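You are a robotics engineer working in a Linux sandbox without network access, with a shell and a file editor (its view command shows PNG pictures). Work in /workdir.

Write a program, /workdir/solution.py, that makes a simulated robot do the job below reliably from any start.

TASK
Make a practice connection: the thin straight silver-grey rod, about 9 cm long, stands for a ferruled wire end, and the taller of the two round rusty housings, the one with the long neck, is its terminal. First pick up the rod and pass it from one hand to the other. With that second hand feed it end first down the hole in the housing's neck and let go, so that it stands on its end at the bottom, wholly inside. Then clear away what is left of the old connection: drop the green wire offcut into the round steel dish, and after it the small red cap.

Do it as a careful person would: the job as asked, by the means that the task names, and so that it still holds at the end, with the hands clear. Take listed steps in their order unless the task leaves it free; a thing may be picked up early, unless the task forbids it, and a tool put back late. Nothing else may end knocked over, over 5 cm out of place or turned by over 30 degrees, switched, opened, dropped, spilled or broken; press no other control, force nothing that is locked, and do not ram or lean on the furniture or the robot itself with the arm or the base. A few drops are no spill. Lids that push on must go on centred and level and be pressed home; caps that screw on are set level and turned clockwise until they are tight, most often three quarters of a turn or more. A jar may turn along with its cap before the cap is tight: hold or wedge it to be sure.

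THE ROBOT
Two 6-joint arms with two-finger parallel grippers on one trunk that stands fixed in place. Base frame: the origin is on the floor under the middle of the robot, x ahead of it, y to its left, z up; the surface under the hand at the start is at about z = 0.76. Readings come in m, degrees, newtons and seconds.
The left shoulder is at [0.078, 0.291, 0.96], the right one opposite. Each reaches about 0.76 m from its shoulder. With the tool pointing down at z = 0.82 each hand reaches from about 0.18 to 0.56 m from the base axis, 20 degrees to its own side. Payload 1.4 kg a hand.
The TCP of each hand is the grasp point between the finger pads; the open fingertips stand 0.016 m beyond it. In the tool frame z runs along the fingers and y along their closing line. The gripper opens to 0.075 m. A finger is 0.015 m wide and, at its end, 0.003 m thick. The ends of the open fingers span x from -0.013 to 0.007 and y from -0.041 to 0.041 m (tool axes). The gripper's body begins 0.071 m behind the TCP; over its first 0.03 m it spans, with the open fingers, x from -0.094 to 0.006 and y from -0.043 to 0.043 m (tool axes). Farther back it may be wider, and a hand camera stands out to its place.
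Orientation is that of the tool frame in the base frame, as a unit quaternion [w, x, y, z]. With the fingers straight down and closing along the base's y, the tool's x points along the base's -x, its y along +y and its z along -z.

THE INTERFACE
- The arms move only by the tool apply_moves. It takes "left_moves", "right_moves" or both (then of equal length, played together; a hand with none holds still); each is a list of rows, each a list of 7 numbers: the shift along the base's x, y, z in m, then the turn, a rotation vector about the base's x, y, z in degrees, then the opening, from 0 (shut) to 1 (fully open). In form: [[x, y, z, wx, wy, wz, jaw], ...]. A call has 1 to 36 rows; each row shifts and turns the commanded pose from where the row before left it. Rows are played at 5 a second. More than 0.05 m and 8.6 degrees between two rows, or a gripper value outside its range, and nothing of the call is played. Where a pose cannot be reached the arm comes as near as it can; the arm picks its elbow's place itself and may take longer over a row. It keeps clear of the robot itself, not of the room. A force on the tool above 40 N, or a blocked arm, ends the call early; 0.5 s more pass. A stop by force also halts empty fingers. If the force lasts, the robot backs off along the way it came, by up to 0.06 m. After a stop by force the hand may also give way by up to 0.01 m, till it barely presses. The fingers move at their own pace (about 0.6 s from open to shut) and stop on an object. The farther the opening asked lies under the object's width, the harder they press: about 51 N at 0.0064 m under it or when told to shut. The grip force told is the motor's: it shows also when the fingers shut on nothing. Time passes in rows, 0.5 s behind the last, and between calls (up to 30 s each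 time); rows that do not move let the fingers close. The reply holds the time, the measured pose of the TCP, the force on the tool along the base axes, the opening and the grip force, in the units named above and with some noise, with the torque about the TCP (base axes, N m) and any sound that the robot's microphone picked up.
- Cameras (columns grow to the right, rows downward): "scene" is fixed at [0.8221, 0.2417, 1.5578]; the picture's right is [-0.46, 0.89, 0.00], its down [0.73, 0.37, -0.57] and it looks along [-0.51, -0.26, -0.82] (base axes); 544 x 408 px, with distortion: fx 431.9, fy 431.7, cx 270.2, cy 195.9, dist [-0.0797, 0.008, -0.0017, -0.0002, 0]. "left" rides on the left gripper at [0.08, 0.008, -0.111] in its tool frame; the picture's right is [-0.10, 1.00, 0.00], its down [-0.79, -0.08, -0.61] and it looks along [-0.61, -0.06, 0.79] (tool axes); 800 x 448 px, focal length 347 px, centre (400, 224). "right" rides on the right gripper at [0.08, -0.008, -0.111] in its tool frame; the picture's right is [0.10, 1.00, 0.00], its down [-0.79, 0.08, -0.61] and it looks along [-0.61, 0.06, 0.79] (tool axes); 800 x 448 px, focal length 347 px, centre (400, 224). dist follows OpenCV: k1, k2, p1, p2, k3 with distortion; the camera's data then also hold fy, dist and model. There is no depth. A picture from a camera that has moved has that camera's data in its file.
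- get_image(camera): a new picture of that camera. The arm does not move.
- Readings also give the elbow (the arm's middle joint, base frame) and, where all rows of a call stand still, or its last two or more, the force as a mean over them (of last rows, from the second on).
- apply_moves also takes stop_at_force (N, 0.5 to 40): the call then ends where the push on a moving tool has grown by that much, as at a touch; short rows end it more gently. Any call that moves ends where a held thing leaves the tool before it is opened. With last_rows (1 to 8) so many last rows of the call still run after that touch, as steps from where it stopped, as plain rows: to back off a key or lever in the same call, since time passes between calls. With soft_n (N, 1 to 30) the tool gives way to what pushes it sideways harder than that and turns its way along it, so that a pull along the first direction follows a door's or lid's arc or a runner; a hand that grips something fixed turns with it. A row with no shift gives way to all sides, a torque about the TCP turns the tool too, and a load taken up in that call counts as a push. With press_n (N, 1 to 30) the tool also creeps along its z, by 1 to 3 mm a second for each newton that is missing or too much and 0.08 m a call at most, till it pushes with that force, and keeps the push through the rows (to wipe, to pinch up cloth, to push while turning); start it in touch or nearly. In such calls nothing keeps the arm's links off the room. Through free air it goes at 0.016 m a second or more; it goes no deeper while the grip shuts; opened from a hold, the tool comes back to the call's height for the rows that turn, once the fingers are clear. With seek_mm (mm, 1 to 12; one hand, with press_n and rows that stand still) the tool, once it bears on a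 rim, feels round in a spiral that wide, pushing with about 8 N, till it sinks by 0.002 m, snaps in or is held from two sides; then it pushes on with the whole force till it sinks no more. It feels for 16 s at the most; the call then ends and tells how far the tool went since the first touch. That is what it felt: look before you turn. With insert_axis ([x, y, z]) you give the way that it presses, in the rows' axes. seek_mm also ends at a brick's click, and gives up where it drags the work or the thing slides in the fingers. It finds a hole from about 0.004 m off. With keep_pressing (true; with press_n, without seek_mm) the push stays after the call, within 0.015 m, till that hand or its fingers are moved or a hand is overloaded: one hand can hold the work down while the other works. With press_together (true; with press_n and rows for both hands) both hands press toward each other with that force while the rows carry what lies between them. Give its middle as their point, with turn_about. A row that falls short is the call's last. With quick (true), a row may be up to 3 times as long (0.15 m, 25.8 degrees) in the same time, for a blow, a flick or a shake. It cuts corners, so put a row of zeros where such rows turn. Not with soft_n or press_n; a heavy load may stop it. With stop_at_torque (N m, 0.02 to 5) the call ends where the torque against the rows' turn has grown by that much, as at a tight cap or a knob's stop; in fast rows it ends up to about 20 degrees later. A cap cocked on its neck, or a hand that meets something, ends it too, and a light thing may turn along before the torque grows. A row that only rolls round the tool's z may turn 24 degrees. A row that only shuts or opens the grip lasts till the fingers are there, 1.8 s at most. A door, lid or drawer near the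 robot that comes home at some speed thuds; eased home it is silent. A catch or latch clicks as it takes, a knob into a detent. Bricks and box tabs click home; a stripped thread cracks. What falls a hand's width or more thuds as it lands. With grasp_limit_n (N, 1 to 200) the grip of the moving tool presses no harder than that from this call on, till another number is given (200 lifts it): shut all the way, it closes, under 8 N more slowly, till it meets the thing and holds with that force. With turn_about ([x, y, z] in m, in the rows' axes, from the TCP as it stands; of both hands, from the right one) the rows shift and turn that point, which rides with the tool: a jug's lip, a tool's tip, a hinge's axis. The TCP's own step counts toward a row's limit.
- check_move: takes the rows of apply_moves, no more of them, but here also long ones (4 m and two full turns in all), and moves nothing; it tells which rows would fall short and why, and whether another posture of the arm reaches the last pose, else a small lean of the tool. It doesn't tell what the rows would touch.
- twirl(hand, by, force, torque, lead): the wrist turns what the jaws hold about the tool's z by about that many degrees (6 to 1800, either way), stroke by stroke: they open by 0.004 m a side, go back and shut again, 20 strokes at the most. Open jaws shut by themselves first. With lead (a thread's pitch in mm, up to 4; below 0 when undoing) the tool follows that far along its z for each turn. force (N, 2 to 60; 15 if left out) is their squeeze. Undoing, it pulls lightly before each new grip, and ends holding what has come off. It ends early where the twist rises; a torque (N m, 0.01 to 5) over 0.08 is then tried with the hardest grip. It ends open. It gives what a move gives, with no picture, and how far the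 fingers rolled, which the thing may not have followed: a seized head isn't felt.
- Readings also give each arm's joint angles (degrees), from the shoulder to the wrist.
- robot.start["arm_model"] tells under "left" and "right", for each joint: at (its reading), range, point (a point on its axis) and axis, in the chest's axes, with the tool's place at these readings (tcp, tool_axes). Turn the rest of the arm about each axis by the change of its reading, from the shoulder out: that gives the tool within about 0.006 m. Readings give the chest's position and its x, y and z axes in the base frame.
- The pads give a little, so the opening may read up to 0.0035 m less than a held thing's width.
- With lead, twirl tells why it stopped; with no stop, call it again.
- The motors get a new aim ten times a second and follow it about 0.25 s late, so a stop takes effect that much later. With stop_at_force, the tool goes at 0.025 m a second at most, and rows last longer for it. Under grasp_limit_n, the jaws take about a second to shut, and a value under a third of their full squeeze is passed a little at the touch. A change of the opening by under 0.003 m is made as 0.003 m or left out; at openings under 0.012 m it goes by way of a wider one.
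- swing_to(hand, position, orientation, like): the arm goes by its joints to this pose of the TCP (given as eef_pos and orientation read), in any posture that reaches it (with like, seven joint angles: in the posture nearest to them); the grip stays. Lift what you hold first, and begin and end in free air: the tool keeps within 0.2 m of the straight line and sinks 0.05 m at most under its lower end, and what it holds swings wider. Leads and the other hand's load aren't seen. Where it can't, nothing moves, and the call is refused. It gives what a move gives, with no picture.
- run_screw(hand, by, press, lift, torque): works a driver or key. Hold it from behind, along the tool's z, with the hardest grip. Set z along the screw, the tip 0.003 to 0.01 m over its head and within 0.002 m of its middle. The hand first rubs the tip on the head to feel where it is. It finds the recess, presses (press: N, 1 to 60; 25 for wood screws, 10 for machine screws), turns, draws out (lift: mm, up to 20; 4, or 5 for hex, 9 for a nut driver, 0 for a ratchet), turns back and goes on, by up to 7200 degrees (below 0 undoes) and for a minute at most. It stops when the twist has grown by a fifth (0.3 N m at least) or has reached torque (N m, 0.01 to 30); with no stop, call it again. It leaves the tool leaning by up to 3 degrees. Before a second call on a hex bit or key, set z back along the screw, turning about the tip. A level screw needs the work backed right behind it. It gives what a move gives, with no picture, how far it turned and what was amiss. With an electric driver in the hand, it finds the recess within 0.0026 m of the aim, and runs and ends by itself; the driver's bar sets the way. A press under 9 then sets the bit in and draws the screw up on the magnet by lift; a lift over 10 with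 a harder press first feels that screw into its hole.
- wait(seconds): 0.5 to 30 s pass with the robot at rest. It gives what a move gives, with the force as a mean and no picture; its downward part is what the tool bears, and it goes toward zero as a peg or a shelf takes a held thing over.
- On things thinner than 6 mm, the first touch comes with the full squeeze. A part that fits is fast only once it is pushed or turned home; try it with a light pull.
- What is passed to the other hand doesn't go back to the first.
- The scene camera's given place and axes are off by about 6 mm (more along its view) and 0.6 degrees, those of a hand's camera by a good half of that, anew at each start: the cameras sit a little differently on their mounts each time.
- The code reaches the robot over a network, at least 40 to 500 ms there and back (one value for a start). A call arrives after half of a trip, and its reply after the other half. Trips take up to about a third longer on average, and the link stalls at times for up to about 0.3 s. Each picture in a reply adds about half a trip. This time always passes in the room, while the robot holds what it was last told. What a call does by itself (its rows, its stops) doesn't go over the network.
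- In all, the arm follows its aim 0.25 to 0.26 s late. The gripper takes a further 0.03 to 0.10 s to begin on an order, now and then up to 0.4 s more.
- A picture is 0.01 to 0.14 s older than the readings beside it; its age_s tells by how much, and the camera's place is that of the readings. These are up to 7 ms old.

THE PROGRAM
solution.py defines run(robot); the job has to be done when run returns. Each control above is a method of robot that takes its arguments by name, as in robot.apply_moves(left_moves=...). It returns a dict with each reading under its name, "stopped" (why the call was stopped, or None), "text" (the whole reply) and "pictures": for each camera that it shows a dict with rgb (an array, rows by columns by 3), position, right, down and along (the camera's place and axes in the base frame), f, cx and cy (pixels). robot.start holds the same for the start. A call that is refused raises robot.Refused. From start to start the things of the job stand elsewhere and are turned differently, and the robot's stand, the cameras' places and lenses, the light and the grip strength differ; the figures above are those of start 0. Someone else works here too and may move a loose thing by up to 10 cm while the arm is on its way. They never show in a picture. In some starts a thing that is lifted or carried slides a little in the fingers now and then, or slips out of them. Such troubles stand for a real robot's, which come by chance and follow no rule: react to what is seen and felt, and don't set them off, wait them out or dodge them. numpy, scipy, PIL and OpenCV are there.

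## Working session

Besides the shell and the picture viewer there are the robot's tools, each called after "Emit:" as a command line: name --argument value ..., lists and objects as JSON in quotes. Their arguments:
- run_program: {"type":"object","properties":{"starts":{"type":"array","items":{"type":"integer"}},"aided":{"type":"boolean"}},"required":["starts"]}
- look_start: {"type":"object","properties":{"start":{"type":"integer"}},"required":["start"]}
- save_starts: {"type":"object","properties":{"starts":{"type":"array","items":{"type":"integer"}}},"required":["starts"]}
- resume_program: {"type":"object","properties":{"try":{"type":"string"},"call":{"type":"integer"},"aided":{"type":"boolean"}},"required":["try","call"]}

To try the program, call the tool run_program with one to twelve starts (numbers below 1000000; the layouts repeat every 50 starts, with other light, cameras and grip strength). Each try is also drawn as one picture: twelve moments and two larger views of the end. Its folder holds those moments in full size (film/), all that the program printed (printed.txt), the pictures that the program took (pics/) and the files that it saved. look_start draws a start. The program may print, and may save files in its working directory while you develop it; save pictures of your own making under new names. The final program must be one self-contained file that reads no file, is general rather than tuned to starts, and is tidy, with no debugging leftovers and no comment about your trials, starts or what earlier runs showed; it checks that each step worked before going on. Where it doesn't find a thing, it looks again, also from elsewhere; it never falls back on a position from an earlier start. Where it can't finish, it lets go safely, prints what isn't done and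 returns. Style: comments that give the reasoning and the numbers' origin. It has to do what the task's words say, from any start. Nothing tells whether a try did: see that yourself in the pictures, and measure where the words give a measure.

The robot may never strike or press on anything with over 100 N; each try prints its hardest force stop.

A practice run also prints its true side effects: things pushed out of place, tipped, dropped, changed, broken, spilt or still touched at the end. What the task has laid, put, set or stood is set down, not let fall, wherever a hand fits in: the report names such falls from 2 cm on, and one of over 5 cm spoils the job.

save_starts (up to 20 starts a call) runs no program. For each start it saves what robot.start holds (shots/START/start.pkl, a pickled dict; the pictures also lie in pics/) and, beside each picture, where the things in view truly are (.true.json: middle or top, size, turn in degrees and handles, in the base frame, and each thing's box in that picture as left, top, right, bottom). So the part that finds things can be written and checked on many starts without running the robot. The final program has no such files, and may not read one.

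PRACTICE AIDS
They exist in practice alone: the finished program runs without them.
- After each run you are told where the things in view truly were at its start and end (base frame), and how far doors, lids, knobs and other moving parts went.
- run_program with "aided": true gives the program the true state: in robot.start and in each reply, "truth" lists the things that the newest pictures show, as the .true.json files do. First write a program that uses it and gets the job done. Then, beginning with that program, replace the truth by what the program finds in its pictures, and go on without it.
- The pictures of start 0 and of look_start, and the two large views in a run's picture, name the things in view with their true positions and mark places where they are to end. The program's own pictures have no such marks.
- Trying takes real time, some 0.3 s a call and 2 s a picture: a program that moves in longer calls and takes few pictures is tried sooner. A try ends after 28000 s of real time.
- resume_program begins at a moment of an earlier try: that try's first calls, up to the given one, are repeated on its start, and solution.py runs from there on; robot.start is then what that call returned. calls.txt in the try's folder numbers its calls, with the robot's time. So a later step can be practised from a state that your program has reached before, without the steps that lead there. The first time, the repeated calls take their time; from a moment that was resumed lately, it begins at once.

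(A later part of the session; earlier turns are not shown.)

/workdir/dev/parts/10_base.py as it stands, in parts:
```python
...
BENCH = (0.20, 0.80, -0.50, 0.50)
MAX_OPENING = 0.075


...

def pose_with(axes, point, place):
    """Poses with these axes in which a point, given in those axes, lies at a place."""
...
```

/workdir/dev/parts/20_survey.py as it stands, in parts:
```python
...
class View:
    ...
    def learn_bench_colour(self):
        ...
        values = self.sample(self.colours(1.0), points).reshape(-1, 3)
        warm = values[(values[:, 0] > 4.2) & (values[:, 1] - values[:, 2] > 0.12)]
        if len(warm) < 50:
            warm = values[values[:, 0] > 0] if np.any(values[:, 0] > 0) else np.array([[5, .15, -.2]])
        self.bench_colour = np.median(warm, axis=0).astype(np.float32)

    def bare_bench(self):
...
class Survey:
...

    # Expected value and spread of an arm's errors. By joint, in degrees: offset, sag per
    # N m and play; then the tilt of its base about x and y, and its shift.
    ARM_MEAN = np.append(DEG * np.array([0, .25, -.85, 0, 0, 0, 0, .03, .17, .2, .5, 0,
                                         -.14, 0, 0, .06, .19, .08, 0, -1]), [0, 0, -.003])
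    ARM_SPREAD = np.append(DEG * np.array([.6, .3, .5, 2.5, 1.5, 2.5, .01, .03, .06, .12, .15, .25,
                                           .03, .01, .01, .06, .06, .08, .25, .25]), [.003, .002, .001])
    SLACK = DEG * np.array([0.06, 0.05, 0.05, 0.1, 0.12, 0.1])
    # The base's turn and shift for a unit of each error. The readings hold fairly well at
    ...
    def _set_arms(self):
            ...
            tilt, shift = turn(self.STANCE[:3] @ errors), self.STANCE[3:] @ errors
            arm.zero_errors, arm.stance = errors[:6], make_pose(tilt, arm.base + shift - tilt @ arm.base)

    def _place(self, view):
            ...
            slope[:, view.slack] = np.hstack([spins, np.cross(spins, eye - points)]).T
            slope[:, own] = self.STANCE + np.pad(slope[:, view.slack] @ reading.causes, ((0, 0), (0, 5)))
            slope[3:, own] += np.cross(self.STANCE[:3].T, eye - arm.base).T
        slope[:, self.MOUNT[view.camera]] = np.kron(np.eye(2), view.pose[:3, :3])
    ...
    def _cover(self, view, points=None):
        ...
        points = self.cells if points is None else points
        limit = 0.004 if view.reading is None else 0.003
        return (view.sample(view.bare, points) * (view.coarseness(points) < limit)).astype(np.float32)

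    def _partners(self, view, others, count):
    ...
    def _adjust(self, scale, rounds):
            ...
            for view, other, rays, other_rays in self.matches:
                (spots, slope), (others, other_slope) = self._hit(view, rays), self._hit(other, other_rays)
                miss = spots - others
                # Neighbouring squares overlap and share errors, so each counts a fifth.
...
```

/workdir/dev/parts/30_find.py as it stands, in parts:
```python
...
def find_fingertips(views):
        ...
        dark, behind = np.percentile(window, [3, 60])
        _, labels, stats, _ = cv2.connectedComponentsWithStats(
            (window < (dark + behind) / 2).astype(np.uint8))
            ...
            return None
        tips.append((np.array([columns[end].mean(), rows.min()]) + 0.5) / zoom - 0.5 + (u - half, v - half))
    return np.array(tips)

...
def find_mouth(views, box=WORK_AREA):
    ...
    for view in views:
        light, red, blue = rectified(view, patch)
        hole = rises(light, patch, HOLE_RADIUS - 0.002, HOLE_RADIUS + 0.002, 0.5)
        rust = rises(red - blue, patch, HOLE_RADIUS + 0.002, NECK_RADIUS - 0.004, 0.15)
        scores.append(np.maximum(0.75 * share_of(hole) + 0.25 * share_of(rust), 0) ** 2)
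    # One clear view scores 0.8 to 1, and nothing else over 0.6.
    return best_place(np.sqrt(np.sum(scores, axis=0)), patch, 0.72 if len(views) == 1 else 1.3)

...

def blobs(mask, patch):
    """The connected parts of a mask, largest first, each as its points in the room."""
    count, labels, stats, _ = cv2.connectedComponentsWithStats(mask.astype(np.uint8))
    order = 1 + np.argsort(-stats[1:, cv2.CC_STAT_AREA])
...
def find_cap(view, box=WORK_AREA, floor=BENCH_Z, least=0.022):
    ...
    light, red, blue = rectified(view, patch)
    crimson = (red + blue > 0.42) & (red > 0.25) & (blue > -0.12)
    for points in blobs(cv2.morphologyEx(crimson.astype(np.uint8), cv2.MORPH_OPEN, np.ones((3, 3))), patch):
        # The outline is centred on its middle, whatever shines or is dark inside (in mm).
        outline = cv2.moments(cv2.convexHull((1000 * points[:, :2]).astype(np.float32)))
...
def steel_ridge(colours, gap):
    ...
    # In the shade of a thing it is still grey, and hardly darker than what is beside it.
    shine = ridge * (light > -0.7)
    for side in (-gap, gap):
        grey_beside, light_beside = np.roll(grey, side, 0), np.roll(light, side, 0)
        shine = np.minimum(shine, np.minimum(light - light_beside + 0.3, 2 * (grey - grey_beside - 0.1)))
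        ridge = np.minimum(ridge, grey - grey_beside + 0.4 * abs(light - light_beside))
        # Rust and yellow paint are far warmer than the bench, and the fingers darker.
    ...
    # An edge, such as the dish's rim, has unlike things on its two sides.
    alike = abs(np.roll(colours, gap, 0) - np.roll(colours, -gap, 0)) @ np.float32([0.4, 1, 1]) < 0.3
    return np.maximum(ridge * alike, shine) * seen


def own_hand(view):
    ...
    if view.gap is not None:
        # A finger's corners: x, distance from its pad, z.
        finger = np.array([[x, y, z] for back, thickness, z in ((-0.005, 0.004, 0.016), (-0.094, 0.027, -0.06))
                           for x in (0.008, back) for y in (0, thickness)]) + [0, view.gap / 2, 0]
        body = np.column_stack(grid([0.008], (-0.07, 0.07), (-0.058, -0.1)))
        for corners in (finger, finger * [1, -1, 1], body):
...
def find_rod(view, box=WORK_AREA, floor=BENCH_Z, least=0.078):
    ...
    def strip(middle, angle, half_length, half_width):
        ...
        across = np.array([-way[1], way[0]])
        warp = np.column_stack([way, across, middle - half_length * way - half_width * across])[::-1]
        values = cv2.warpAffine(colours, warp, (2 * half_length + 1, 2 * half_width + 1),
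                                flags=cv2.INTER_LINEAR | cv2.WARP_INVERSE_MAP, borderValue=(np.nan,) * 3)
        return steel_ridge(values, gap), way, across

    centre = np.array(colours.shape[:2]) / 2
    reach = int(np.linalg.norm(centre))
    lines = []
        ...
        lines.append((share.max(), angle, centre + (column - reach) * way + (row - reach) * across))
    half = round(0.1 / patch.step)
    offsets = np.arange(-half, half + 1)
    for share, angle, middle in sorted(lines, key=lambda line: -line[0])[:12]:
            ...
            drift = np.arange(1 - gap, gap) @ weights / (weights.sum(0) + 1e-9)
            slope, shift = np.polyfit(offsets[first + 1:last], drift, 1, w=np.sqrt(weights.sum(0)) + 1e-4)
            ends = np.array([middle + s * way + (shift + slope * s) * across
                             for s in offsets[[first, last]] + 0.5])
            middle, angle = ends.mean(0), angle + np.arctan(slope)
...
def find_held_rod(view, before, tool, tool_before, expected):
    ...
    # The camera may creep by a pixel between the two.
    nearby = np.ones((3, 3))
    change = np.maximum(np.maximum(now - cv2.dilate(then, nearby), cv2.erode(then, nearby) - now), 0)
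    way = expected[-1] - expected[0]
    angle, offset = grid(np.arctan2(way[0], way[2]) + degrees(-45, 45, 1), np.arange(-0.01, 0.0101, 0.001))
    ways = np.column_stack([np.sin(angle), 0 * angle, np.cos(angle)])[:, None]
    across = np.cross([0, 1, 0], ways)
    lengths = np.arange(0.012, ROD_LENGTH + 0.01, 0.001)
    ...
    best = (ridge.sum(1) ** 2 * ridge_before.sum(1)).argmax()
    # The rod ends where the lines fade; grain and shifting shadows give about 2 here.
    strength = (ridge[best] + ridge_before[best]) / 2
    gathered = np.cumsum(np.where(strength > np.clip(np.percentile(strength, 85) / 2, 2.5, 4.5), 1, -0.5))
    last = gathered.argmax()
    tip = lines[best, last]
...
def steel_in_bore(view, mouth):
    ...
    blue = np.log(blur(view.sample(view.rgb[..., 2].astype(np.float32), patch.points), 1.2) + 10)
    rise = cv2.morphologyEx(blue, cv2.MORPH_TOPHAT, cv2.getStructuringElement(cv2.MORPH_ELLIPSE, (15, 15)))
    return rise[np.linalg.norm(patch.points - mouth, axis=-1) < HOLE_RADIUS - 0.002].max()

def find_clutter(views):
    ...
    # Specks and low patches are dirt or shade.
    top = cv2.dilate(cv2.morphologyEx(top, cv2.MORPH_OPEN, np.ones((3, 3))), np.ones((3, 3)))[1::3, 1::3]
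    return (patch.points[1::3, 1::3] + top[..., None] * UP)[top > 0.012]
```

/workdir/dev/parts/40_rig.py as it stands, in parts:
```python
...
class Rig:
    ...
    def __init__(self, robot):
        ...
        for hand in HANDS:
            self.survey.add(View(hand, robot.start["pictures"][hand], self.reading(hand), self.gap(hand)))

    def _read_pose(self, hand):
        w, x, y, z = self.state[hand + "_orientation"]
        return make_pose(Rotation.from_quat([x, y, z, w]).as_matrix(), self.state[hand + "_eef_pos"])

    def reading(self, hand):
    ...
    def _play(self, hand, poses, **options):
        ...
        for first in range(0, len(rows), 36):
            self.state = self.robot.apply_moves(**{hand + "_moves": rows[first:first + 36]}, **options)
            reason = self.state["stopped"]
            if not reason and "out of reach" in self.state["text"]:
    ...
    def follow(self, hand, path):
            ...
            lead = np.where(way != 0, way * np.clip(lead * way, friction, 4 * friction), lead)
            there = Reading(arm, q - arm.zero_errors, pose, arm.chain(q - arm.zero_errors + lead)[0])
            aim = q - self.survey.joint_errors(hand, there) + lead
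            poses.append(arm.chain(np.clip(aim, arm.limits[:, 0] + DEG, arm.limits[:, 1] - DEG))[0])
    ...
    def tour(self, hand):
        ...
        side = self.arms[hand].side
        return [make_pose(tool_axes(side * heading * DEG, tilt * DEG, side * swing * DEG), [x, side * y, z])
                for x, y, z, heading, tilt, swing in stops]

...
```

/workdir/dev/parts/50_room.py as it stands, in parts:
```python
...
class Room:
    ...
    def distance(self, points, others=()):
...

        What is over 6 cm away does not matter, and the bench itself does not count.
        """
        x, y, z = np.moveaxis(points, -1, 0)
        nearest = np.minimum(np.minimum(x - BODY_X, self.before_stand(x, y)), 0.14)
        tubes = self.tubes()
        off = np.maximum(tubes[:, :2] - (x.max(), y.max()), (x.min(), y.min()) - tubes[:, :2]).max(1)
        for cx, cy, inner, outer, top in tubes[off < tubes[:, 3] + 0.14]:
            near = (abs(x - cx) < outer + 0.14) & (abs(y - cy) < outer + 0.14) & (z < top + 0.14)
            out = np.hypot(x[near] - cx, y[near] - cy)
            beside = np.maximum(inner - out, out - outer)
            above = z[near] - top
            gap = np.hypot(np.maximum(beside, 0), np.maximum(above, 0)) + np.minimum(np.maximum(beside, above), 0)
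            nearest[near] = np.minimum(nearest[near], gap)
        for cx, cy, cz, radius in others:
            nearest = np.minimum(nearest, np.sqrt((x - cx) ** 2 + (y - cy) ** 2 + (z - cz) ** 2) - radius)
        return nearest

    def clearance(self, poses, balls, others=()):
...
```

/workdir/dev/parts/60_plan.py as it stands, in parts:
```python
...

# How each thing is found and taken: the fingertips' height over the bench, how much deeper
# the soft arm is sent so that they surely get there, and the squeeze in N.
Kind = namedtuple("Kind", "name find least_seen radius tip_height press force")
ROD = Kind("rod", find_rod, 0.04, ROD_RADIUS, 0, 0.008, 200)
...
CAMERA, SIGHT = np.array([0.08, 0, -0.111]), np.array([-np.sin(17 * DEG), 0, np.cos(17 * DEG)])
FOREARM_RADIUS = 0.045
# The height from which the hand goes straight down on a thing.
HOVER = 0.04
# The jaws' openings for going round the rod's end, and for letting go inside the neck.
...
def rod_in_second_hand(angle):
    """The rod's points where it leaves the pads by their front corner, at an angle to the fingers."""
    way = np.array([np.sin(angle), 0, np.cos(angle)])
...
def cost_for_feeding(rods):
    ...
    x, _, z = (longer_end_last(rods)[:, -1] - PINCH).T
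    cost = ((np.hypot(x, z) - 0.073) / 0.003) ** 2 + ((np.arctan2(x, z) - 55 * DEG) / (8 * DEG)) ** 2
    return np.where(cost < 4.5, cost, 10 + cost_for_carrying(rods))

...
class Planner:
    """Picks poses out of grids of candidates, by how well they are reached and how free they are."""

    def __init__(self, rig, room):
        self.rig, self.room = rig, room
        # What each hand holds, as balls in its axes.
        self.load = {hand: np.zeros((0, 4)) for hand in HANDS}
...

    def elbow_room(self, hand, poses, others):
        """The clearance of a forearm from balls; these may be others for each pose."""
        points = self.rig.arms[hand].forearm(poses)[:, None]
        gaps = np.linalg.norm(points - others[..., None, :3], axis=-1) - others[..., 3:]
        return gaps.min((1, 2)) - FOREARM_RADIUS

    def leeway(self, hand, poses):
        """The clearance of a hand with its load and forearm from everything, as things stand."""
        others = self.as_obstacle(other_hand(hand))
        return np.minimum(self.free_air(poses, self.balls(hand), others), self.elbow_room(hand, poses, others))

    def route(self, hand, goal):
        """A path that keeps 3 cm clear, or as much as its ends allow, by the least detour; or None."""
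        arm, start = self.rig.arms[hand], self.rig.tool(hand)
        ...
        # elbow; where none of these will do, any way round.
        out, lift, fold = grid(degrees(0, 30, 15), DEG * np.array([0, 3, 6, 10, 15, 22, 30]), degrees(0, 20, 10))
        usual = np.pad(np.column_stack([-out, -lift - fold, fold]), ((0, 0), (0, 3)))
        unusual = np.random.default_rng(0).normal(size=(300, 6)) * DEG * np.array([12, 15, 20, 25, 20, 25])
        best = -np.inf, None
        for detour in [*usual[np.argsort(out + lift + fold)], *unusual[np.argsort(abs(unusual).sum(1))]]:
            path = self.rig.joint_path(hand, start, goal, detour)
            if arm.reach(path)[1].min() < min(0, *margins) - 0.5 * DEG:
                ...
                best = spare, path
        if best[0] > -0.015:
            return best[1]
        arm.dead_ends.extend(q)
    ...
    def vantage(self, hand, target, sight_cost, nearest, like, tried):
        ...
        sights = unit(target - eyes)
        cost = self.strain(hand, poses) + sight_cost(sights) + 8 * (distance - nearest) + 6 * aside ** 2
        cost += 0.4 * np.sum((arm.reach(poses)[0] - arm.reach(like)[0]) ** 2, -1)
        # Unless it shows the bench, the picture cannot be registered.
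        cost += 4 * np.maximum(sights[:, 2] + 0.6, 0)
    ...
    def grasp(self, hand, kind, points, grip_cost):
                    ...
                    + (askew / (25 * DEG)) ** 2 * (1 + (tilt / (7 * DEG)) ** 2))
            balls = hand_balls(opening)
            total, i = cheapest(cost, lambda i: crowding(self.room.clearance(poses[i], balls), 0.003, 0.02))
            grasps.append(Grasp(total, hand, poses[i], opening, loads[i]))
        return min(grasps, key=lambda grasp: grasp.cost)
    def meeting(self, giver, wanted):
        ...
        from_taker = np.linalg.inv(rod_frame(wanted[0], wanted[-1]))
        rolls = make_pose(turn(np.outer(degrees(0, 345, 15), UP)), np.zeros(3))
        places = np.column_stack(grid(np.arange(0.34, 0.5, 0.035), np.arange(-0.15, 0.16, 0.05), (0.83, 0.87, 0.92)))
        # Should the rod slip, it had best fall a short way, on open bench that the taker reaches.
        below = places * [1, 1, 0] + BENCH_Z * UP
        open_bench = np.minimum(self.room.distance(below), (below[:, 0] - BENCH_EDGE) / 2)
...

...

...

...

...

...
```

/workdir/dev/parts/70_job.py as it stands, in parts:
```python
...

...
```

```bash
cd /workdir/dev && cp -r parts parts_pre_tidy && python3 - <<'E'
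from ed import *
sub('20_survey.py',
'''        warm = values[(values[:, 0] > 4.2) & (values[:, 1] - values[:, 2] > 0.12)]
        if len(warm) < 50:
            warm = values[values[:, 0] > 0] if np.any(values[:, 0] > 0) else np.array([[5, .15, -.2]])
        self.bench_colour = np.median(warm, axis=0).astype(np.float32)
''','''        # A log brightness of 4.2 is grey level 63; what is out of view reads 0.
        warm = (values[:, 0] > 4.2) & (values[:, 1] - values[:, 2] > 0.12)
        values = values[warm if warm.sum() >= 50 else values[:, 0] > 0]
        beige = [5, 0.15, -0.2]
        self.bench_colour = np.float32(np.median(values, axis=0) if len(values) else beige)
''',
'''    # Expected value and spread of an arm's errors. By joint, in degrees: offset, sag per
    # N m and play; then the tilt of its base about x and y, and its shift.
    ARM_MEAN = np.append(DEG * np.array([0, .25, -.85, 0, 0, 0, 0, .03, .17, .2, .5, 0,
                                         -.14, 0, 0, .06, .19, .08, 0, -1]), [0, 0, -.003])
    ARM_SPREAD = np.append(DEG * np.array([.6, .3, .5, 2.5, 1.5, 2.5, .01, .03, .06, .12, .15, .25,
                                           .03, .01, .01, .06, .06, .08, .25, .25]), [.003, .002, .001])
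''','''    # Expected value and spread of an arm's errors, from fits of this model to this type of arm.
    ARM_MEAN, ARM_SPREAD = np.hstack([
        DEG * np.array([[0, .25, -.85, 0, 0, 0], [.6, .3, .5, 2.5, 1.5, 2.5]]),       # offsets
        DEG * np.array([[0, .03, .17, .2, .5, 0], [.01, .03, .06, .12, .15, .25]]),   # sag per N m
        DEG * np.array([[-.14, 0, 0, .06, .19, .08], [.03, .01, .01, .06, .06, .08]]),  # play
        DEG * np.array([[0, -1], [.25, .25]]),                      # its base's tilt about x and y
        [[0, 0, -.003], [.003, .002, .001]]])                       # its base's shift
    # What that leaves unexplained in each joint, from one pose to the next.
''',
'''            arm.zero_errors, arm.stance = errors[:6], make_pose(tilt, arm.base + shift - tilt @ arm.base)
''','''            arm.zero_errors = errors[:6]
            arm.stance = make_pose(tilt, arm.base + shift - tilt @ arm.base)
''',
'''            slope[:, own] = self.STANCE + np.pad(slope[:, view.slack] @ reading.causes, ((0, 0), (0, 5)))
''','''            by_joints = slope[:, view.slack] @ reading.causes
            slope[:, own] = self.STANCE + np.pad(by_joints, ((0, 0), (0, 5)))
''',
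'''        limit = 0.004 if view.reading is None else 0.003
        return (view.sample(view.bare, points) * (view.coarseness(points) < limit)).astype(np.float32)
''','''        fine = view.coarseness(points) < (0.004 if view.reading is None else 0.003)
        return (view.sample(view.bare, points) * fine).astype(np.float32)
''',
'''                (spots, slope), (others, other_slope) = self._hit(view, rays), self._hit(other, other_rays)
''','''                spots, slope = self._hit(view, rays)
                others, other_slope = self._hit(other, other_rays)
''')
sub('30_find.py',
'''        tips.append((np.array([columns[end].mean(), rows.min()]) + 0.5) / zoom - 0.5 + (u - half, v - half))
''','''        tip = (np.array([columns[end].mean(), rows.min()]) + 0.5) / zoom - 0.5
        tips.append(tip + (u - half, v - half))
''',
'''    # One clear view scores 0.8 to 1, and nothing else over 0.6.
''','''    # A view scores the share of the ring that it shows: ask for most of it, or that in three views.
''',
'''    crimson = (red + blue > 0.42) & (red > 0.25) & (blue > -0.12)
    for points in blobs(cv2.morphologyEx(crimson.astype(np.uint8), cv2.MORPH_OPEN, np.ones((3, 3))), patch):
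''','''    crimson = (red + blue > 0.42) & (red > 0.25) & (blue > -0.12)
    for points in blobs(without_specks(crimson.astype(np.uint8)), patch):
''',
'''def blobs(mask, patch):''','''def without_specks(image):
    return cv2.morphologyEx(image, cv2.MORPH_OPEN, np.ones((3, 3)))


def blobs(mask, patch):''',
'''        shine = np.minimum(shine, np.minimum(light - light_beside + 0.3, 2 * (grey - grey_beside - 0.1)))
''','''        shaded = np.min([shaded, light - light_beside + 0.3, 2 * (grey - grey_beside - 0.1)], 0)
''','    shine = ridge * (light > -0.7)','    shaded = ridge * (light > -0.7)',
'''    alike = abs(np.roll(colours, gap, 0) - np.roll(colours, -gap, 0)) @ np.float32([0.4, 1, 1]) < 0.3
    return np.maximum(ridge * alike, shine) * seen
''','''    unlike = abs(np.roll(colours, gap, 0) - np.roll(colours, -gap, 0)) @ np.float32([0.4, 1, 1])
    return np.maximum(ridge * (unlike < 0.3), shaded) * seen
''',
'''        # A finger's corners: x, distance from its pad, z.
        finger = np.array([[x, y, z] for back, thickness, z in ((-0.005, 0.004, 0.016), (-0.094, 0.027, -0.06))
                           for x in (0.008, back) for y in (0, thickness)]) + [0, view.gap / 2, 0]
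''','''        # The corners of a finger's end and of its root, and of the body's face (tool axes).
        finger = np.hstack([grid((0.008, -0.005), (0, 0.004), [0.016]),
                            grid((0.008, -0.094), (0, 0.027), [-0.06])]).T + [0, view.gap / 2, 0]
''',
'''        warp = np.column_stack([way, across, middle - half_length * way - half_width * across])[::-1]
        values = cv2.warpAffine(colours, warp, (2 * half_length + 1, 2 * half_width + 1),
                                flags=cv2.INTER_LINEAR | cv2.WARP_INVERSE_MAP, borderValue=(np.nan,) * 3)
''','''        corner = middle - half_length * way - half_width * across
        values = cv2.warpAffine(colours, np.column_stack([way, across, corner])[::-1],
                                (2 * half_length + 1, 2 * half_width + 1),
                                flags=cv2.INTER_LINEAR | cv2.WARP_INVERSE_MAP,
                                borderValue=(np.nan,) * 3)
''',
'''            slope, shift = np.polyfit(offsets[first + 1:last], drift, 1, w=np.sqrt(weights.sum(0)) + 1e-4)
''','''            slope, shift = np.polyfit(offsets[first + 1:last], drift, 1,
                                      w=np.sqrt(weights.sum(0)) + 1e-4)
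''',
'''    nearby = np.ones((3, 3))
    change = np.maximum(np.maximum(now - cv2.dilate(then, nearby), cv2.erode(then, nearby) - now), 0)
''','''    change = abs(now - np.clip(now, cv2.erode(then, None), cv2.dilate(then, None)))
''',
'''    angle, offset = grid(np.arctan2(way[0], way[2]) + degrees(-45, 45, 1), np.arange(-0.01, 0.0101, 0.001))
''','''    angle, offset = grid(np.arctan2(way[0], way[2]) + degrees(-45, 45, 1),
                         np.linspace(-0.01, 0.01, 21))
''',
'''    # The rod ends where the lines fade; grain and shifting shadows give about 2 here.
    strength = (ridge[best] + ridge_before[best]) / 2
    gathered = np.cumsum(np.where(strength > np.clip(np.percentile(strength, 85) / 2, 2.5, 4.5), 1, -0.5))
''','''    # The rod ends where the lines fade. Under 2.5, two grey levels a colour, it is mere grain.
    strength = (ridge[best] + ridge_before[best]) / 2
    faded = np.clip(np.percentile(strength, 85) / 2, 2.5, 4.5)
    gathered = np.cumsum(np.where(strength > faded, 1, -0.5))
''',
'''    rise = cv2.morphologyEx(blue, cv2.MORPH_TOPHAT, cv2.getStructuringElement(cv2.MORPH_ELLIPSE, (15, 15)))
''','''    wider_than_rod = cv2.getStructuringElement(cv2.MORPH_ELLIPSE, (15, 15))
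    rise = cv2.morphologyEx(blue, cv2.MORPH_TOPHAT, wider_than_rod)
''',
'''    top = cv2.dilate(cv2.morphologyEx(top, cv2.MORPH_OPEN, np.ones((3, 3))), np.ones((3, 3)))[1::3, 1::3]
''','''    top = cv2.dilate(without_specks(top), None)[1::3, 1::3]
''',
'''    count, labels, stats, _ = cv2.connected''','''    _, labels, stats, _ = cv2.connected''',
'''    light, red, blue = rectified(view, patch)
    crimson''','''    _, red, blue = rectified(view, patch)
    crimson''',
'''    centre = np.array(colours.shape[:2]) / 2
''','''    # First the best line in each direction, by the share of its length that is a ridge.
    centre = np.array(colours.shape[:2]) / 2
''','''    half = round(0.1 / patch.step)
''','''    # Then the ends of the best of them; one that is longer than the rod is something else.
    half = round(0.1 / patch.step)
''')
sub('40_rig.py',
'''            self.survey.add(View(hand, robot.start["pictures"][hand], self.reading(hand), self.gap(hand)))
''','''            picture = robot.start["pictures"][hand]
            self.survey.add(View(hand, picture, self.reading(hand), self.gap(hand)))
''',
'''        return make_pose(Rotation.from_quat([x, y, z, w]).as_matrix(), self.state[hand + "_eef_pos"])
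''','''        axes = Rotation.from_quat([x, y, z, w]).as_matrix()
        return make_pose(axes, self.state[hand + "_eef_pos"])
''',
'''            self.state = self.robot.apply_moves(**{hand + "_moves": rows[first:first + 36]}, **options)
''','''            moves = {hand + "_moves": rows[first:first + 36]}
            self.state = self.robot.apply_moves(**moves, **options)
''',
'''            there = Reading(arm, q - arm.zero_errors, pose, arm.chain(q - arm.zero_errors + lead)[0])
''','''            as_read = q - arm.zero_errors
            there = Reading(arm, as_read, pose, arm.chain(as_read + lead)[0])
''',
'''        return [make_pose(tool_axes(side * heading * DEG, tilt * DEG, side * swing * DEG), [x, side * y, z])
''','''        return [make_pose(tool_axes(*np.radians([side * heading, tilt, side * swing])),
                          [x, side * y, z])
''')
sub('50_room.py',
'''        off = np.maximum(tubes[:, :2] - (x.max(), y.max()), (x.min(), y.min()) - tubes[:, :2]).max(1)
        for cx, cy, inner, outer, top in tubes[off < tubes[:, 3] + 0.14]:
            near = (abs(x - cx) < outer + 0.14) & (abs(y - cy) < outer + 0.14) & (z < top + 0.14)
            out = np.hypot(x[near] - cx, y[near] - cy)
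            beside = np.maximum(inner - out, out - outer)
            above = z[near] - top
            gap = np.hypot(np.maximum(beside, 0), np.maximum(above, 0)) + np.minimum(np.maximum(beside, above), 0)
            nearest[near] = np.minimum(nearest[near], gap)
        for cx, cy, cz, radius in others:
            nearest = np.minimum(nearest, np.sqrt((x - cx) ** 2 + (y - cy) ** 2 + (z - cz) ** 2) - radius)
''','''        off = np.maximum(tubes[:, :2] - (x.max(), y.max()), (x.min(), y.min()) - tubes[:, :2])
        for cx, cy, inner, outer, top in tubes[off.max(1) < tubes[:, 3] + far]:
            near = (abs(x - cx) < outer + far) & (abs(y - cy) < outer + far) & (z < top + far)
            out = np.hypot(x[near] - cx, y[near] - cy)
            beside, above = np.maximum(inner - out, out - outer), z[near] - top
            outside = np.hypot(np.maximum(beside, 0), np.maximum(above, 0))
            gap = np.where(outside > 0, outside, np.maximum(beside, above))
            nearest[near] = np.minimum(nearest[near], gap)
        for cx, cy, cz, radius in others:
            gap = np.sqrt((x - cx) ** 2 + (y - cy) ** 2 + (z - cz) ** 2) - radius
            nearest = np.minimum(nearest, gap)
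''','''        What is over 6 cm away does not matter, and the bench itself does not count.
        """
        x, y, z = np.moveaxis(points, -1, 0)
        nearest = np.minimum(np.minimum(x - BODY_X, self.before_stand(x, y)), 0.14)
''','''        It is negative inside a thing. The bench itself does not count.
        """
        # Nothing matters that leaves 6 cm round the largest of a hand's balls.
        far = 0.14
        x, y, z = np.moveaxis(points, -1, 0)
        nearest = np.minimum(np.minimum(x - BODY_X, self.before_stand(x, y)), far)
''')
sub('60_plan.py',
'''    """The rod's points where it leaves the pads by their front corner, at an angle to the fingers."""''',
'''    """The rod's points as it leaves the pads by their front corner, at an angle to the fingers."""''',
'''    cost = ((np.hypot(x, z) - 0.073) / 0.003) ** 2 + ((np.arctan2(x, z) - 55 * DEG) / (8 * DEG)) ** 2
''','''    length, angle = np.hypot(x, z), np.arctan2(x, z)
    cost = ((length - 0.073) / 0.003) ** 2 + ((angle - 55 * DEG) / (8 * DEG)) ** 2
''',
'''    """Picks poses out of grids of candidates, by how well they are reached and how free they are."""
''','''    """Picks poses out of grids of candidates, by how well they are reached and how free they are.

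    Each drawback is scaled so that a tolerable one costs about 1, and a bar is infinite.
    """
''',
'''        return np.minimum(self.free_air(poses, self.balls(hand), others), self.elbow_room(hand, poses, others))
''','''        forearms = self.rig.arms[hand].forearm(poses)[:, :, None]
        gaps = np.linalg.norm(forearms - others[:, :3], axis=-1) - others[:, 3] - FOREARM_RADIUS
        return np.minimum(self.free_air(poses, self.balls(hand), others), gaps.min((1, 2)))
''','''    def elbow_room(self, hand, poses, others):
        """The clearance of a forearm from balls; these may be others for each pose."""
        points = self.rig.arms[hand].forearm(poses)[:, None]
        gaps = np.linalg.norm(points - others[..., None, :3], axis=-1) - others[..., 3:]
        return gaps.min((1, 2)) - FOREARM_RADIUS

''','',
'''        """A path that keeps 3 cm clear, or as much as its ends allow, by the least detour; or None."""''',
'''        """The most direct path that keeps 3 cm clear, or as much as its ends allow; or None."""''',
'''        out, lift, fold = grid(degrees(0, 30, 15), DEG * np.array([0, 3, 6, 10, 15, 22, 30]), degrees(0, 20, 10))
        usual = np.pad(np.column_stack([-out, -lift - fold, fold]), ((0, 0), (0, 3)))
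        unusual = np.random.default_rng(0).normal(size=(300, 6)) * DEG * np.array([12, 15, 20, 25, 20, 25])
        best = -np.inf, None
        for detour in [*usual[np.argsort(out + lift + fold)], *unusual[np.argsort(abs(unusual).sum(1))]]:
''','''        out, lift, fold = grid(degrees(0, 30, 15), np.radians([0, 3, 6, 10, 15, 22, 30]),
                               degrees(0, 20, 10))
        usual = np.pad(np.column_stack([-out, -lift - fold, fold]), ((0, 0), (0, 3)))
        unusual = np.random.default_rng(0).normal(0, np.radians([12, 15, 20, 25, 20, 25]), (300, 6))
        best = -np.inf, None
        for detour in np.vstack([usual[np.argsort(out + lift + fold)],
                                 unusual[np.argsort(abs(unusual).sum(1))]]):
''','''        if best[0] > -0.015:
''','''        # Half of the clearance will do where there is no more.
        if best[0] > -0.015:
''',
'''        cost = self.strain(hand, poses) + sight_cost(sights) + 8 * (distance - nearest) + 6 * aside ** 2
        cost += 0.4 * np.sum((arm.reach(poses)[0] - arm.reach(like)[0]) ** 2, -1)
''','''        cost = (self.strain(hand, poses) + sight_cost(sights) + 8 * (distance - nearest)
                + 6 * aside ** 2 + 0.4 * np.sum((arm.reach(poses)[0] - arm.reach(like)[0]) ** 2, -1))
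''',
'''            total, i = cheapest(cost, lambda i: crowding(self.room.clearance(poses[i], balls), 0.003, 0.02))
''','''            total, i = cheapest(cost, self.room_cost(poses, hand_balls(opening), 0.003, 0.02))
''','''            balls = hand_balls(opening)
            total''','''            total''',
'''    def leeway(self''','''    def room_cost(self, poses, balls, least, wanted):
        """What cheapest needs to rate the clearance of balls from the things."""
        return lambda i: crowding(self.room.clearance(poses[i], balls), least, wanted)

    def leeway(self''',
'''        total, i = cheapest(cost, lambda i: crowding(self.room.clearance(poses[i], balls), 0.0, 0.004))
''','''        total, i = cheapest(cost, self.room_cost(poses, balls, 0, 0.004))
''',
'''        total, i = cheapest(cost, lambda i: crowding(self.room.clearance(deep[i], balls), 0.004, 0.009)
                            + crowding(self.free_air(deep[i], bodies), 0.005, 0.02))
''','''        in_neck = self.room_cost(deep, balls, 0.004, 0.009)
        total, i = cheapest(
            cost, lambda i: in_neck(i) + crowding(self.free_air(deep[i], bodies), 0.005, 0.02))
''',
'''        rolls = make_pose(turn(np.outer(degrees(0, 345, 15), UP)), np.zeros(3))
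        places = np.column_stack(grid(np.arange(0.34, 0.5, 0.035), np.arange(-0.15, 0.16, 0.05), (0.83, 0.87, 0.92)))
''','''        rolls = turns_about(UP, degrees(0, 345, 15))
        places = np.column_stack(grid(np.arange(0.34, 0.5, 0.035), np.arange(-0.15, 0.16, 0.05),
                                      (0.83, 0.87, 0.92)))
''',
'''        place_cost = (8 * (places[:, 2] - 0.83) + 3 * np.maximum(1 - open_bench / 0.08, 0) ** 2
                      + 12 * np.maximum(np.linalg.norm((below - self.rig.arms[taker].base)[:, :2], axis=1) - 0.42, 0))
        place, azimuth, slope = grid(np.arange(len(places)), degrees(0, 330, 30), degrees(90, 165, 15))
''','''        far_out = np.linalg.norm((below - self.rig.arms[taker].base)[:, :2], axis=1) - 0.42
        place_cost = (8 * (places[:, 2] - 0.83) + 3 * np.maximum(1 - open_bench / 0.08, 0) ** 2
                      + 12 * np.maximum(far_out, 0))
        place, azimuth, slope = grid(range(len(places)), degrees(0, 330, 30), degrees(90, 165, 15))
''',
'''        # The calibration holds best with the fingers pointing down.
        costs = {hand: self.strain(hand, poses[hand]) + 1.5 * (1 + poses[hand][..., 2, 2]) ** 2 for hand in HANDS}
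        balls = {giver: hand_balls(TAKING_OPENING), taker: hand_balls(TAKING_OPENING)}
        apart = self._apart(from_giver, rolls @ from_taker)
        between = apart[(np.arange(len(rolls)) - np.arange(len(rolls))[:, None]) % len(rolls)]
        cost = (place_cost[place, None, None] + costs[giver][..., None] + costs[taker][:, None] + between)

        def room_for_both(indices):
            n, i, j = np.unravel_index(indices, cost.shape)
            return crowding(np.minimum(self.free_air(poses[giver][n, i], self.balls(giver)),
                                       self.free_air(poses[taker][n, j], balls[taker])), 0.015, 0.04)
''','''        costs = {hand: self._passing_strain(hand, poses[hand]) for hand in HANDS}
        # Each hand has its own roll about the rod; their nearness depends only on the difference.
        apart = self._apart(from_giver, rolls @ from_taker)
        between = apart[(np.arange(len(rolls)) - np.arange(len(rolls))[:, None]) % len(rolls)]
        cost = (place_cost[place, None, None] + between
                + costs[giver][:, :, None] + costs[taker][:, None, :])

        def room_for_both(indices):
            n, i, j = np.unravel_index(indices, cost.shape)
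            gaps = np.minimum(self.free_air(poses[giver][n, i], self.balls(giver)),
                              self.free_air(poses[taker][n, j], hand_balls(TAKING_OPENING)))
            return crowding(gaps, 0.015, 0.04)
''','''    @staticmethod
    def _apart''','''    def _passing_strain(self, hand, poses):
        """The calibration holds best with the fingers pointing down."""
        return self.strain(hand, poses) + 1.5 * (1 + poses[..., 2, 2]) ** 2

    @staticmethod
    def _apart''',
'''        gaps = np.linalg.norm(to_base(poses, balls[:, :3])[:, :, None] - to_base(pose, balls[:, :3]), axis=-1)
        return crowding((gaps - radii - radii[:, None]).min((1, 2)), 0.008, 0.025)
''','''        between = to_base(poses, balls[:, :3])[:, :, None] - to_base(pose, balls[:, :3])
        gaps = np.linalg.norm(between, axis=-1) - radii - radii[:, None]
        return crowding(gaps.min((1, 2)), 0.008, 0.025)
''',
'''        poses = (holder @ rod_frame(rod[-1], rod[0]) @ make_pose(turn(np.outer(roll, UP)), np.zeros(3))
                 @ make_pose(turn(np.outer(swing, [0, 1, 0])), np.zeros(3))
                 @ np.linalg.inv(rod_frame(wanted[0], wanted[-1])))
        cost = (self.strain(taker, poses) + self._apart(holder, poses) + (swing / (6 * DEG)) ** 2
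                + 1.5 * (1 + poses[:, 2, 2]) ** 2
''','''        poses = (holder @ rod_frame(rod[-1], rod[0]) @ turns_about(UP, roll)
                 @ turns_about([0, 1, 0], swing) @ np.linalg.inv(rod_frame(wanted[0], wanted[-1])))
        cost = (self._passing_strain(taker, poses) + self._apart(holder, poses)
                + (swing / (6 * DEG)) ** 2
''',
'''        """Cost and poses for the rod's tip just over the hole, and for the rod as deep as it goes."""''',
'''        """Cost and poses for the rod's tip just over the hole, and then as deep as it goes."""''',
'''        heading, lean, ahead, depth = grid(np.arctan2(out[1], out[0]) + degrees(-30, 30, 15), degrees(-9, 9, 3),
                                           np.arange(-0.006, 0.0141, 0.002), np.arange(-0.02, 0.025, 0.002))
''','''        heading, lean, ahead, depth = grid(
            np.arctan2(out[1], out[0]) + degrees(-30, 30, 15), degrees(-9, 9, 3),
            np.arange(-0.006, 0.015, 0.002), np.arange(-0.02, 0.025, 0.002))
''',
'''        above = pose_with(tool_axes(heading[:, None], tilt[:, None] + extra), rod[-1], mouth + 0.015 * UP)
''','''        axes = tool_axes(heading[:, None], tilt[:, None] + extra)
        above = pose_with(axes, rod[-1], mouth + 0.015 * UP)
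''',
'''        fall = to_base(deep, rod[-1:])[:, 0, 2] - BENCH_Z
        cost = (np.where(fall < 0.055, 200 * fall, np.inf) + self.strain(hand, deep) + above_cost.min(1)
                + (lean / (8 * DEG)) ** 2)
''','''        # The bore goes down to the bench, so this much is left for the rod to fall.
        fall = to_base(deep, rod[-1:])[:, 0, 2] - BENCH_Z
        cost = (np.where(fall < 0.055, 200 * fall, np.inf) + self.strain(hand, deep)
                + above_cost.min(1) + (lean / (8 * DEG)) ** 2)
''',
'''# How each thing is found and taken: the fingertips' height over the bench, how much deeper
# the soft arm is sent so that they surely get there, and the squeeze in N.
''','''# How each thing is found, and how much of it will do from close by; then the fingertips' height
# over the bench, how much deeper the soft arm is sent so that they surely get there, and the
# squeeze in N: all there is for steel, and little for the thin cap.
''','''FOREARM_RADIUS = 0.045
# The height from which the hand goes straight down on a thing.
''','''# The height from which the hand goes straight down on a thing.
''')
sub('10_base.py','''def pose_with(axes''','''def turns_about(axis, angles):
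    return make_pose(turn(np.outer(angles, axis)), np.zeros(3))


def pose_with(axes''','''MAX_OPENING = 0.075
''','''MAX_OPENING, FOREARM_RADIUS = 0.075, 0.045
''')
sub('70_job.py',
'''    line = np.linspace(points, np.roll(points, -1, 0), 12)[:, :max(len(points) - 1, 1)].reshape(-1, 3)
''','''    line = np.vstack([points, *np.linspace(points[:-1], points[1:], 12)])
''',
'''        places = np.column_stack(grid(np.arange(0.36, 0.49, 0.03), side * np.arange(-0.1, 0.36, 0.04), [BENCH_Z + 0.002]))
''','''        places = np.column_stack(grid(np.arange(0.36, 0.49, 0.03),
                                      side * np.arange(-0.1, 0.36, 0.04), [BENCH_Z + 0.002]))
''','DEG * np.array([-90, -70, 70, 90])','np.radians([-90, -70, 70, 90])',
'''            any(room.sees_mouth(view) for view in self.views_of(other_hand(hand), known, nearest=0.28))
''','''            for view in self.views_of(other_hand(hand), known, nearest=0.28):
                if room.sees_mouth(view):
                    break
''',
'''            print("  bore", room.sees_mouth(view), room.mouth - known, steel_in_bore(view, room.mouth))  #DEV
            if not''','''            # Lit from above, the rod is at least twice as bright as the bore.
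            if not''',
'''                print("  bore", hand, room.sees_mouth(view), np.arccos(unit(view.pose[:3, 3] - room.mouth)[2]) / DEG, steel_in_bore(view, room.mouth))  #DEV
''','''                # Down there it is dim, so half as bright again as the wall has to do.
''',
'''            hands, grip_cost = ([self.second], cost_for_feeding) if self.second else (HANDS, cost_for_passing)
            self.pick(ROD, points, dict.fromkeys(hands, 0), grip_cost)
''','''            if self.second:
                self.pick(ROD, points, {self.second: 0}, cost_for_feeding)
            else:
                self.pick(ROD, points, dict.fromkeys(HANDS, 0), cost_for_passing)
''',
'''"The rod went down the hole and is nowhere outside, but does not show in the dark."''','''"The rod went down the hole and is nowhere outside, but does not show inside."''',
'''        pose, opening = self.lower(hand, places, degrees(-120, 120, 15), np.vstack([find_nuts(view, known), self.scraps]))
        seen = any(room.sees_dish(self.rig.look(camera)) for camera in (hand, "scene"))
        print("  dish", seen, room.dish - known)  #DEV
''','''        contents = np.vstack([find_nuts(view, known), self.scraps])
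        pose, opening = self.lower(hand, places, degrees(-120, 120, 15), contents)
        if not room.sees_dish(self.rig.look(hand)):
            room.sees_dish(self.rig.look("scene"))
''',
'''        """Let things come to rest, take stock of what the hands hold, and lift them off the bench."""''',
'''        """Let things come to rest, see what the hands still hold, and lift them off the bench."""''')
E
cd .. && dev/build.sh final && awk 'length>100 {print FILENAME":"FNR": "$0}' dev/parts/*.py; grep -n DEV solution.py
```

```text
1838 solution.py
dev/parts/60_plan.py:193:                 + 6 * aside ** 2 + 0.4 * np.sum((arm.reach(poses)[0] - arm.reach(like)[0]) ** 2, -1))
```

```bash
cd /workdir/dev && python3 - <<'E'
from ed import *
sub('60_plan.py','''        cost = (self.strain(hand, poses) + sight_cost(sights) + 8 * (distance - nearest)
                + 6 * aside ** 2 + 0.4 * np.sum((arm.reach(poses)[0] - arm.reach(like)[0]) ** 2, -1))
''','''        cost = self.strain(hand, poses) + sight_cost(sights) + 8 * (distance - nearest)
        cost += 6 * aside ** 2 + 0.4 * np.sum((arm.reach(poses)[0] - arm.reach(like)[0]) ** 2, -1)
''')
open('rec.py','a').write('''_sib = steel_in_bore
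def steel_in_bore(view, mouth):
    r = _sib(view, mouth); print('  bore', view.camera, round(float(r), 2)); return r
''')
E
cat > /tmp/cmp.py <<'E'
import glob,sys,pickle,numpy as np
sys.path.insert(0,'/workdir/dev')
import fake
from fake import *
old={}; exec(''.join(open(f).read() for f in sorted(glob.glob('/workdir/dev/parts_pre_tidy/*.py'))),old)
assert np.allclose(old['Survey'].ARM_MEAN,Survey.ARM_MEAN) and np.allclose(old['Survey'].ARM_SPREAD,Survey.ARM_SPREAD)
for s in (0,6,18):
    rig,R,P,rod,wire=fake(s); R0=old['Room'].__new__(old['Room']); R0.__dict__.update(R.__dict__); P0=old['Planner'](rig,R0); P0.load=P.load
    def same(name,*a):
        x,y=getattr(P,name)(*a),getattr(P0,name)(*a)
        ok=all(np.allclose(u,v) for u,v in zip(x,y) if not isinstance(u,str)); print(name,ok,end='; '); return x
    g=same('grasp','right',ROD,rod,cost_for_passing); P.load['right']=as_balls(longer_end_last(g.load),ROD_RADIUS); rig.gaps['right']=.004
    w=rod_in_second_hand(35*DEG); same('insertion','left',w); c,G=same('meeting','right',w); same('route','right',G); rig.tools['right']=G; same('taking','left',w)
    V=same('vantage','left',G[:3,3],from_above,.21,rig.tool('left'),[]); same('route','left',V)
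    same('lowering','right',np.array([[.4,-.2,.762],[.42,-.2,.762]]),degrees(-90,90,30),.02,()); print()
D=load('014_start34'); V=D['V']
print(np.allclose(old['find_clutter'](V[2:13]),find_clutter(V[2:13])))
for i in (2,5,14,15):
    for f in ('find_rod','find_cap','find_wire'):
        a,b=old[f](V[i]),globals()[f](V[i]); print(a is None and b is None or np.allclose(a,b),end=' ')
    print(np.array_equal(old['own_hand'](V[i]),own_hand(V[i])))
print(np.allclose(old['find_fingertips'](V[3:8]),find_fingertips(V[3:8])),old['steel_in_bore'](V[5],np.array([.56,0,.878])),steel_in_bore(V[5],np.array([.56,0,.878])))
p=np.random.rand(17,3); print(nearest_on(p,p[3]+.01),old['nearest_on'](p,p[3]+.01),nearest_on(p[:1],p[3]),p[0])
i=[k for k,v in enumerate(V) if v.tag.startswith('inspect') and 'hand_over' in v.tag]; print([(k,V[k].camera) for k in i])
k=i[-1]; h=other_hand(V[k].camera); e=np.linspace([-.03,0,.0135],[.055,0,.0135],17)
a=[F(V[k],V[k-2],V[k].tools[h],V[k-2].tools[h],e) for F in (find_held_rod,old['find_held_rod'])]; print(a[0][-1],a[1][-1])
b=V[5].bench_colour.copy(); V[5].bench_colour=None; V[5].learn_bench_colour(); print(b,V[5].bench_colour,V[5].bench_colour.dtype)
E
python3 /tmp/cmp.py
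```

```text
grasp True; insertion True; meeting True; route True; taking True; vantage True; route True; lowering True; 
grasp True; insertion True; meeting True; route True; taking True; vantage True; route True; lowering True; 
grasp True; insertion True; meeting True; route True; taking True; vantage True; route True; lowering True; 
True
True True True True
True True True True
True True True True
True True True True
True 0.18165064 0.18165064
[0.906 0.685 0.834] [0.906 0.685 0.834] [0.472 0.591 0.857] [0.472 0.591 0.857]
[(20, 'right'), (21, 'left')]
[0.064 0.    0.018] [0.064 0.    0.018]
[ 5.09   0.137 -0.218] [ 5.088  0.137 -0.219] float32
```

```bash
cd /workdir && dev/build.sh
```

```text
1912 solution.py
```

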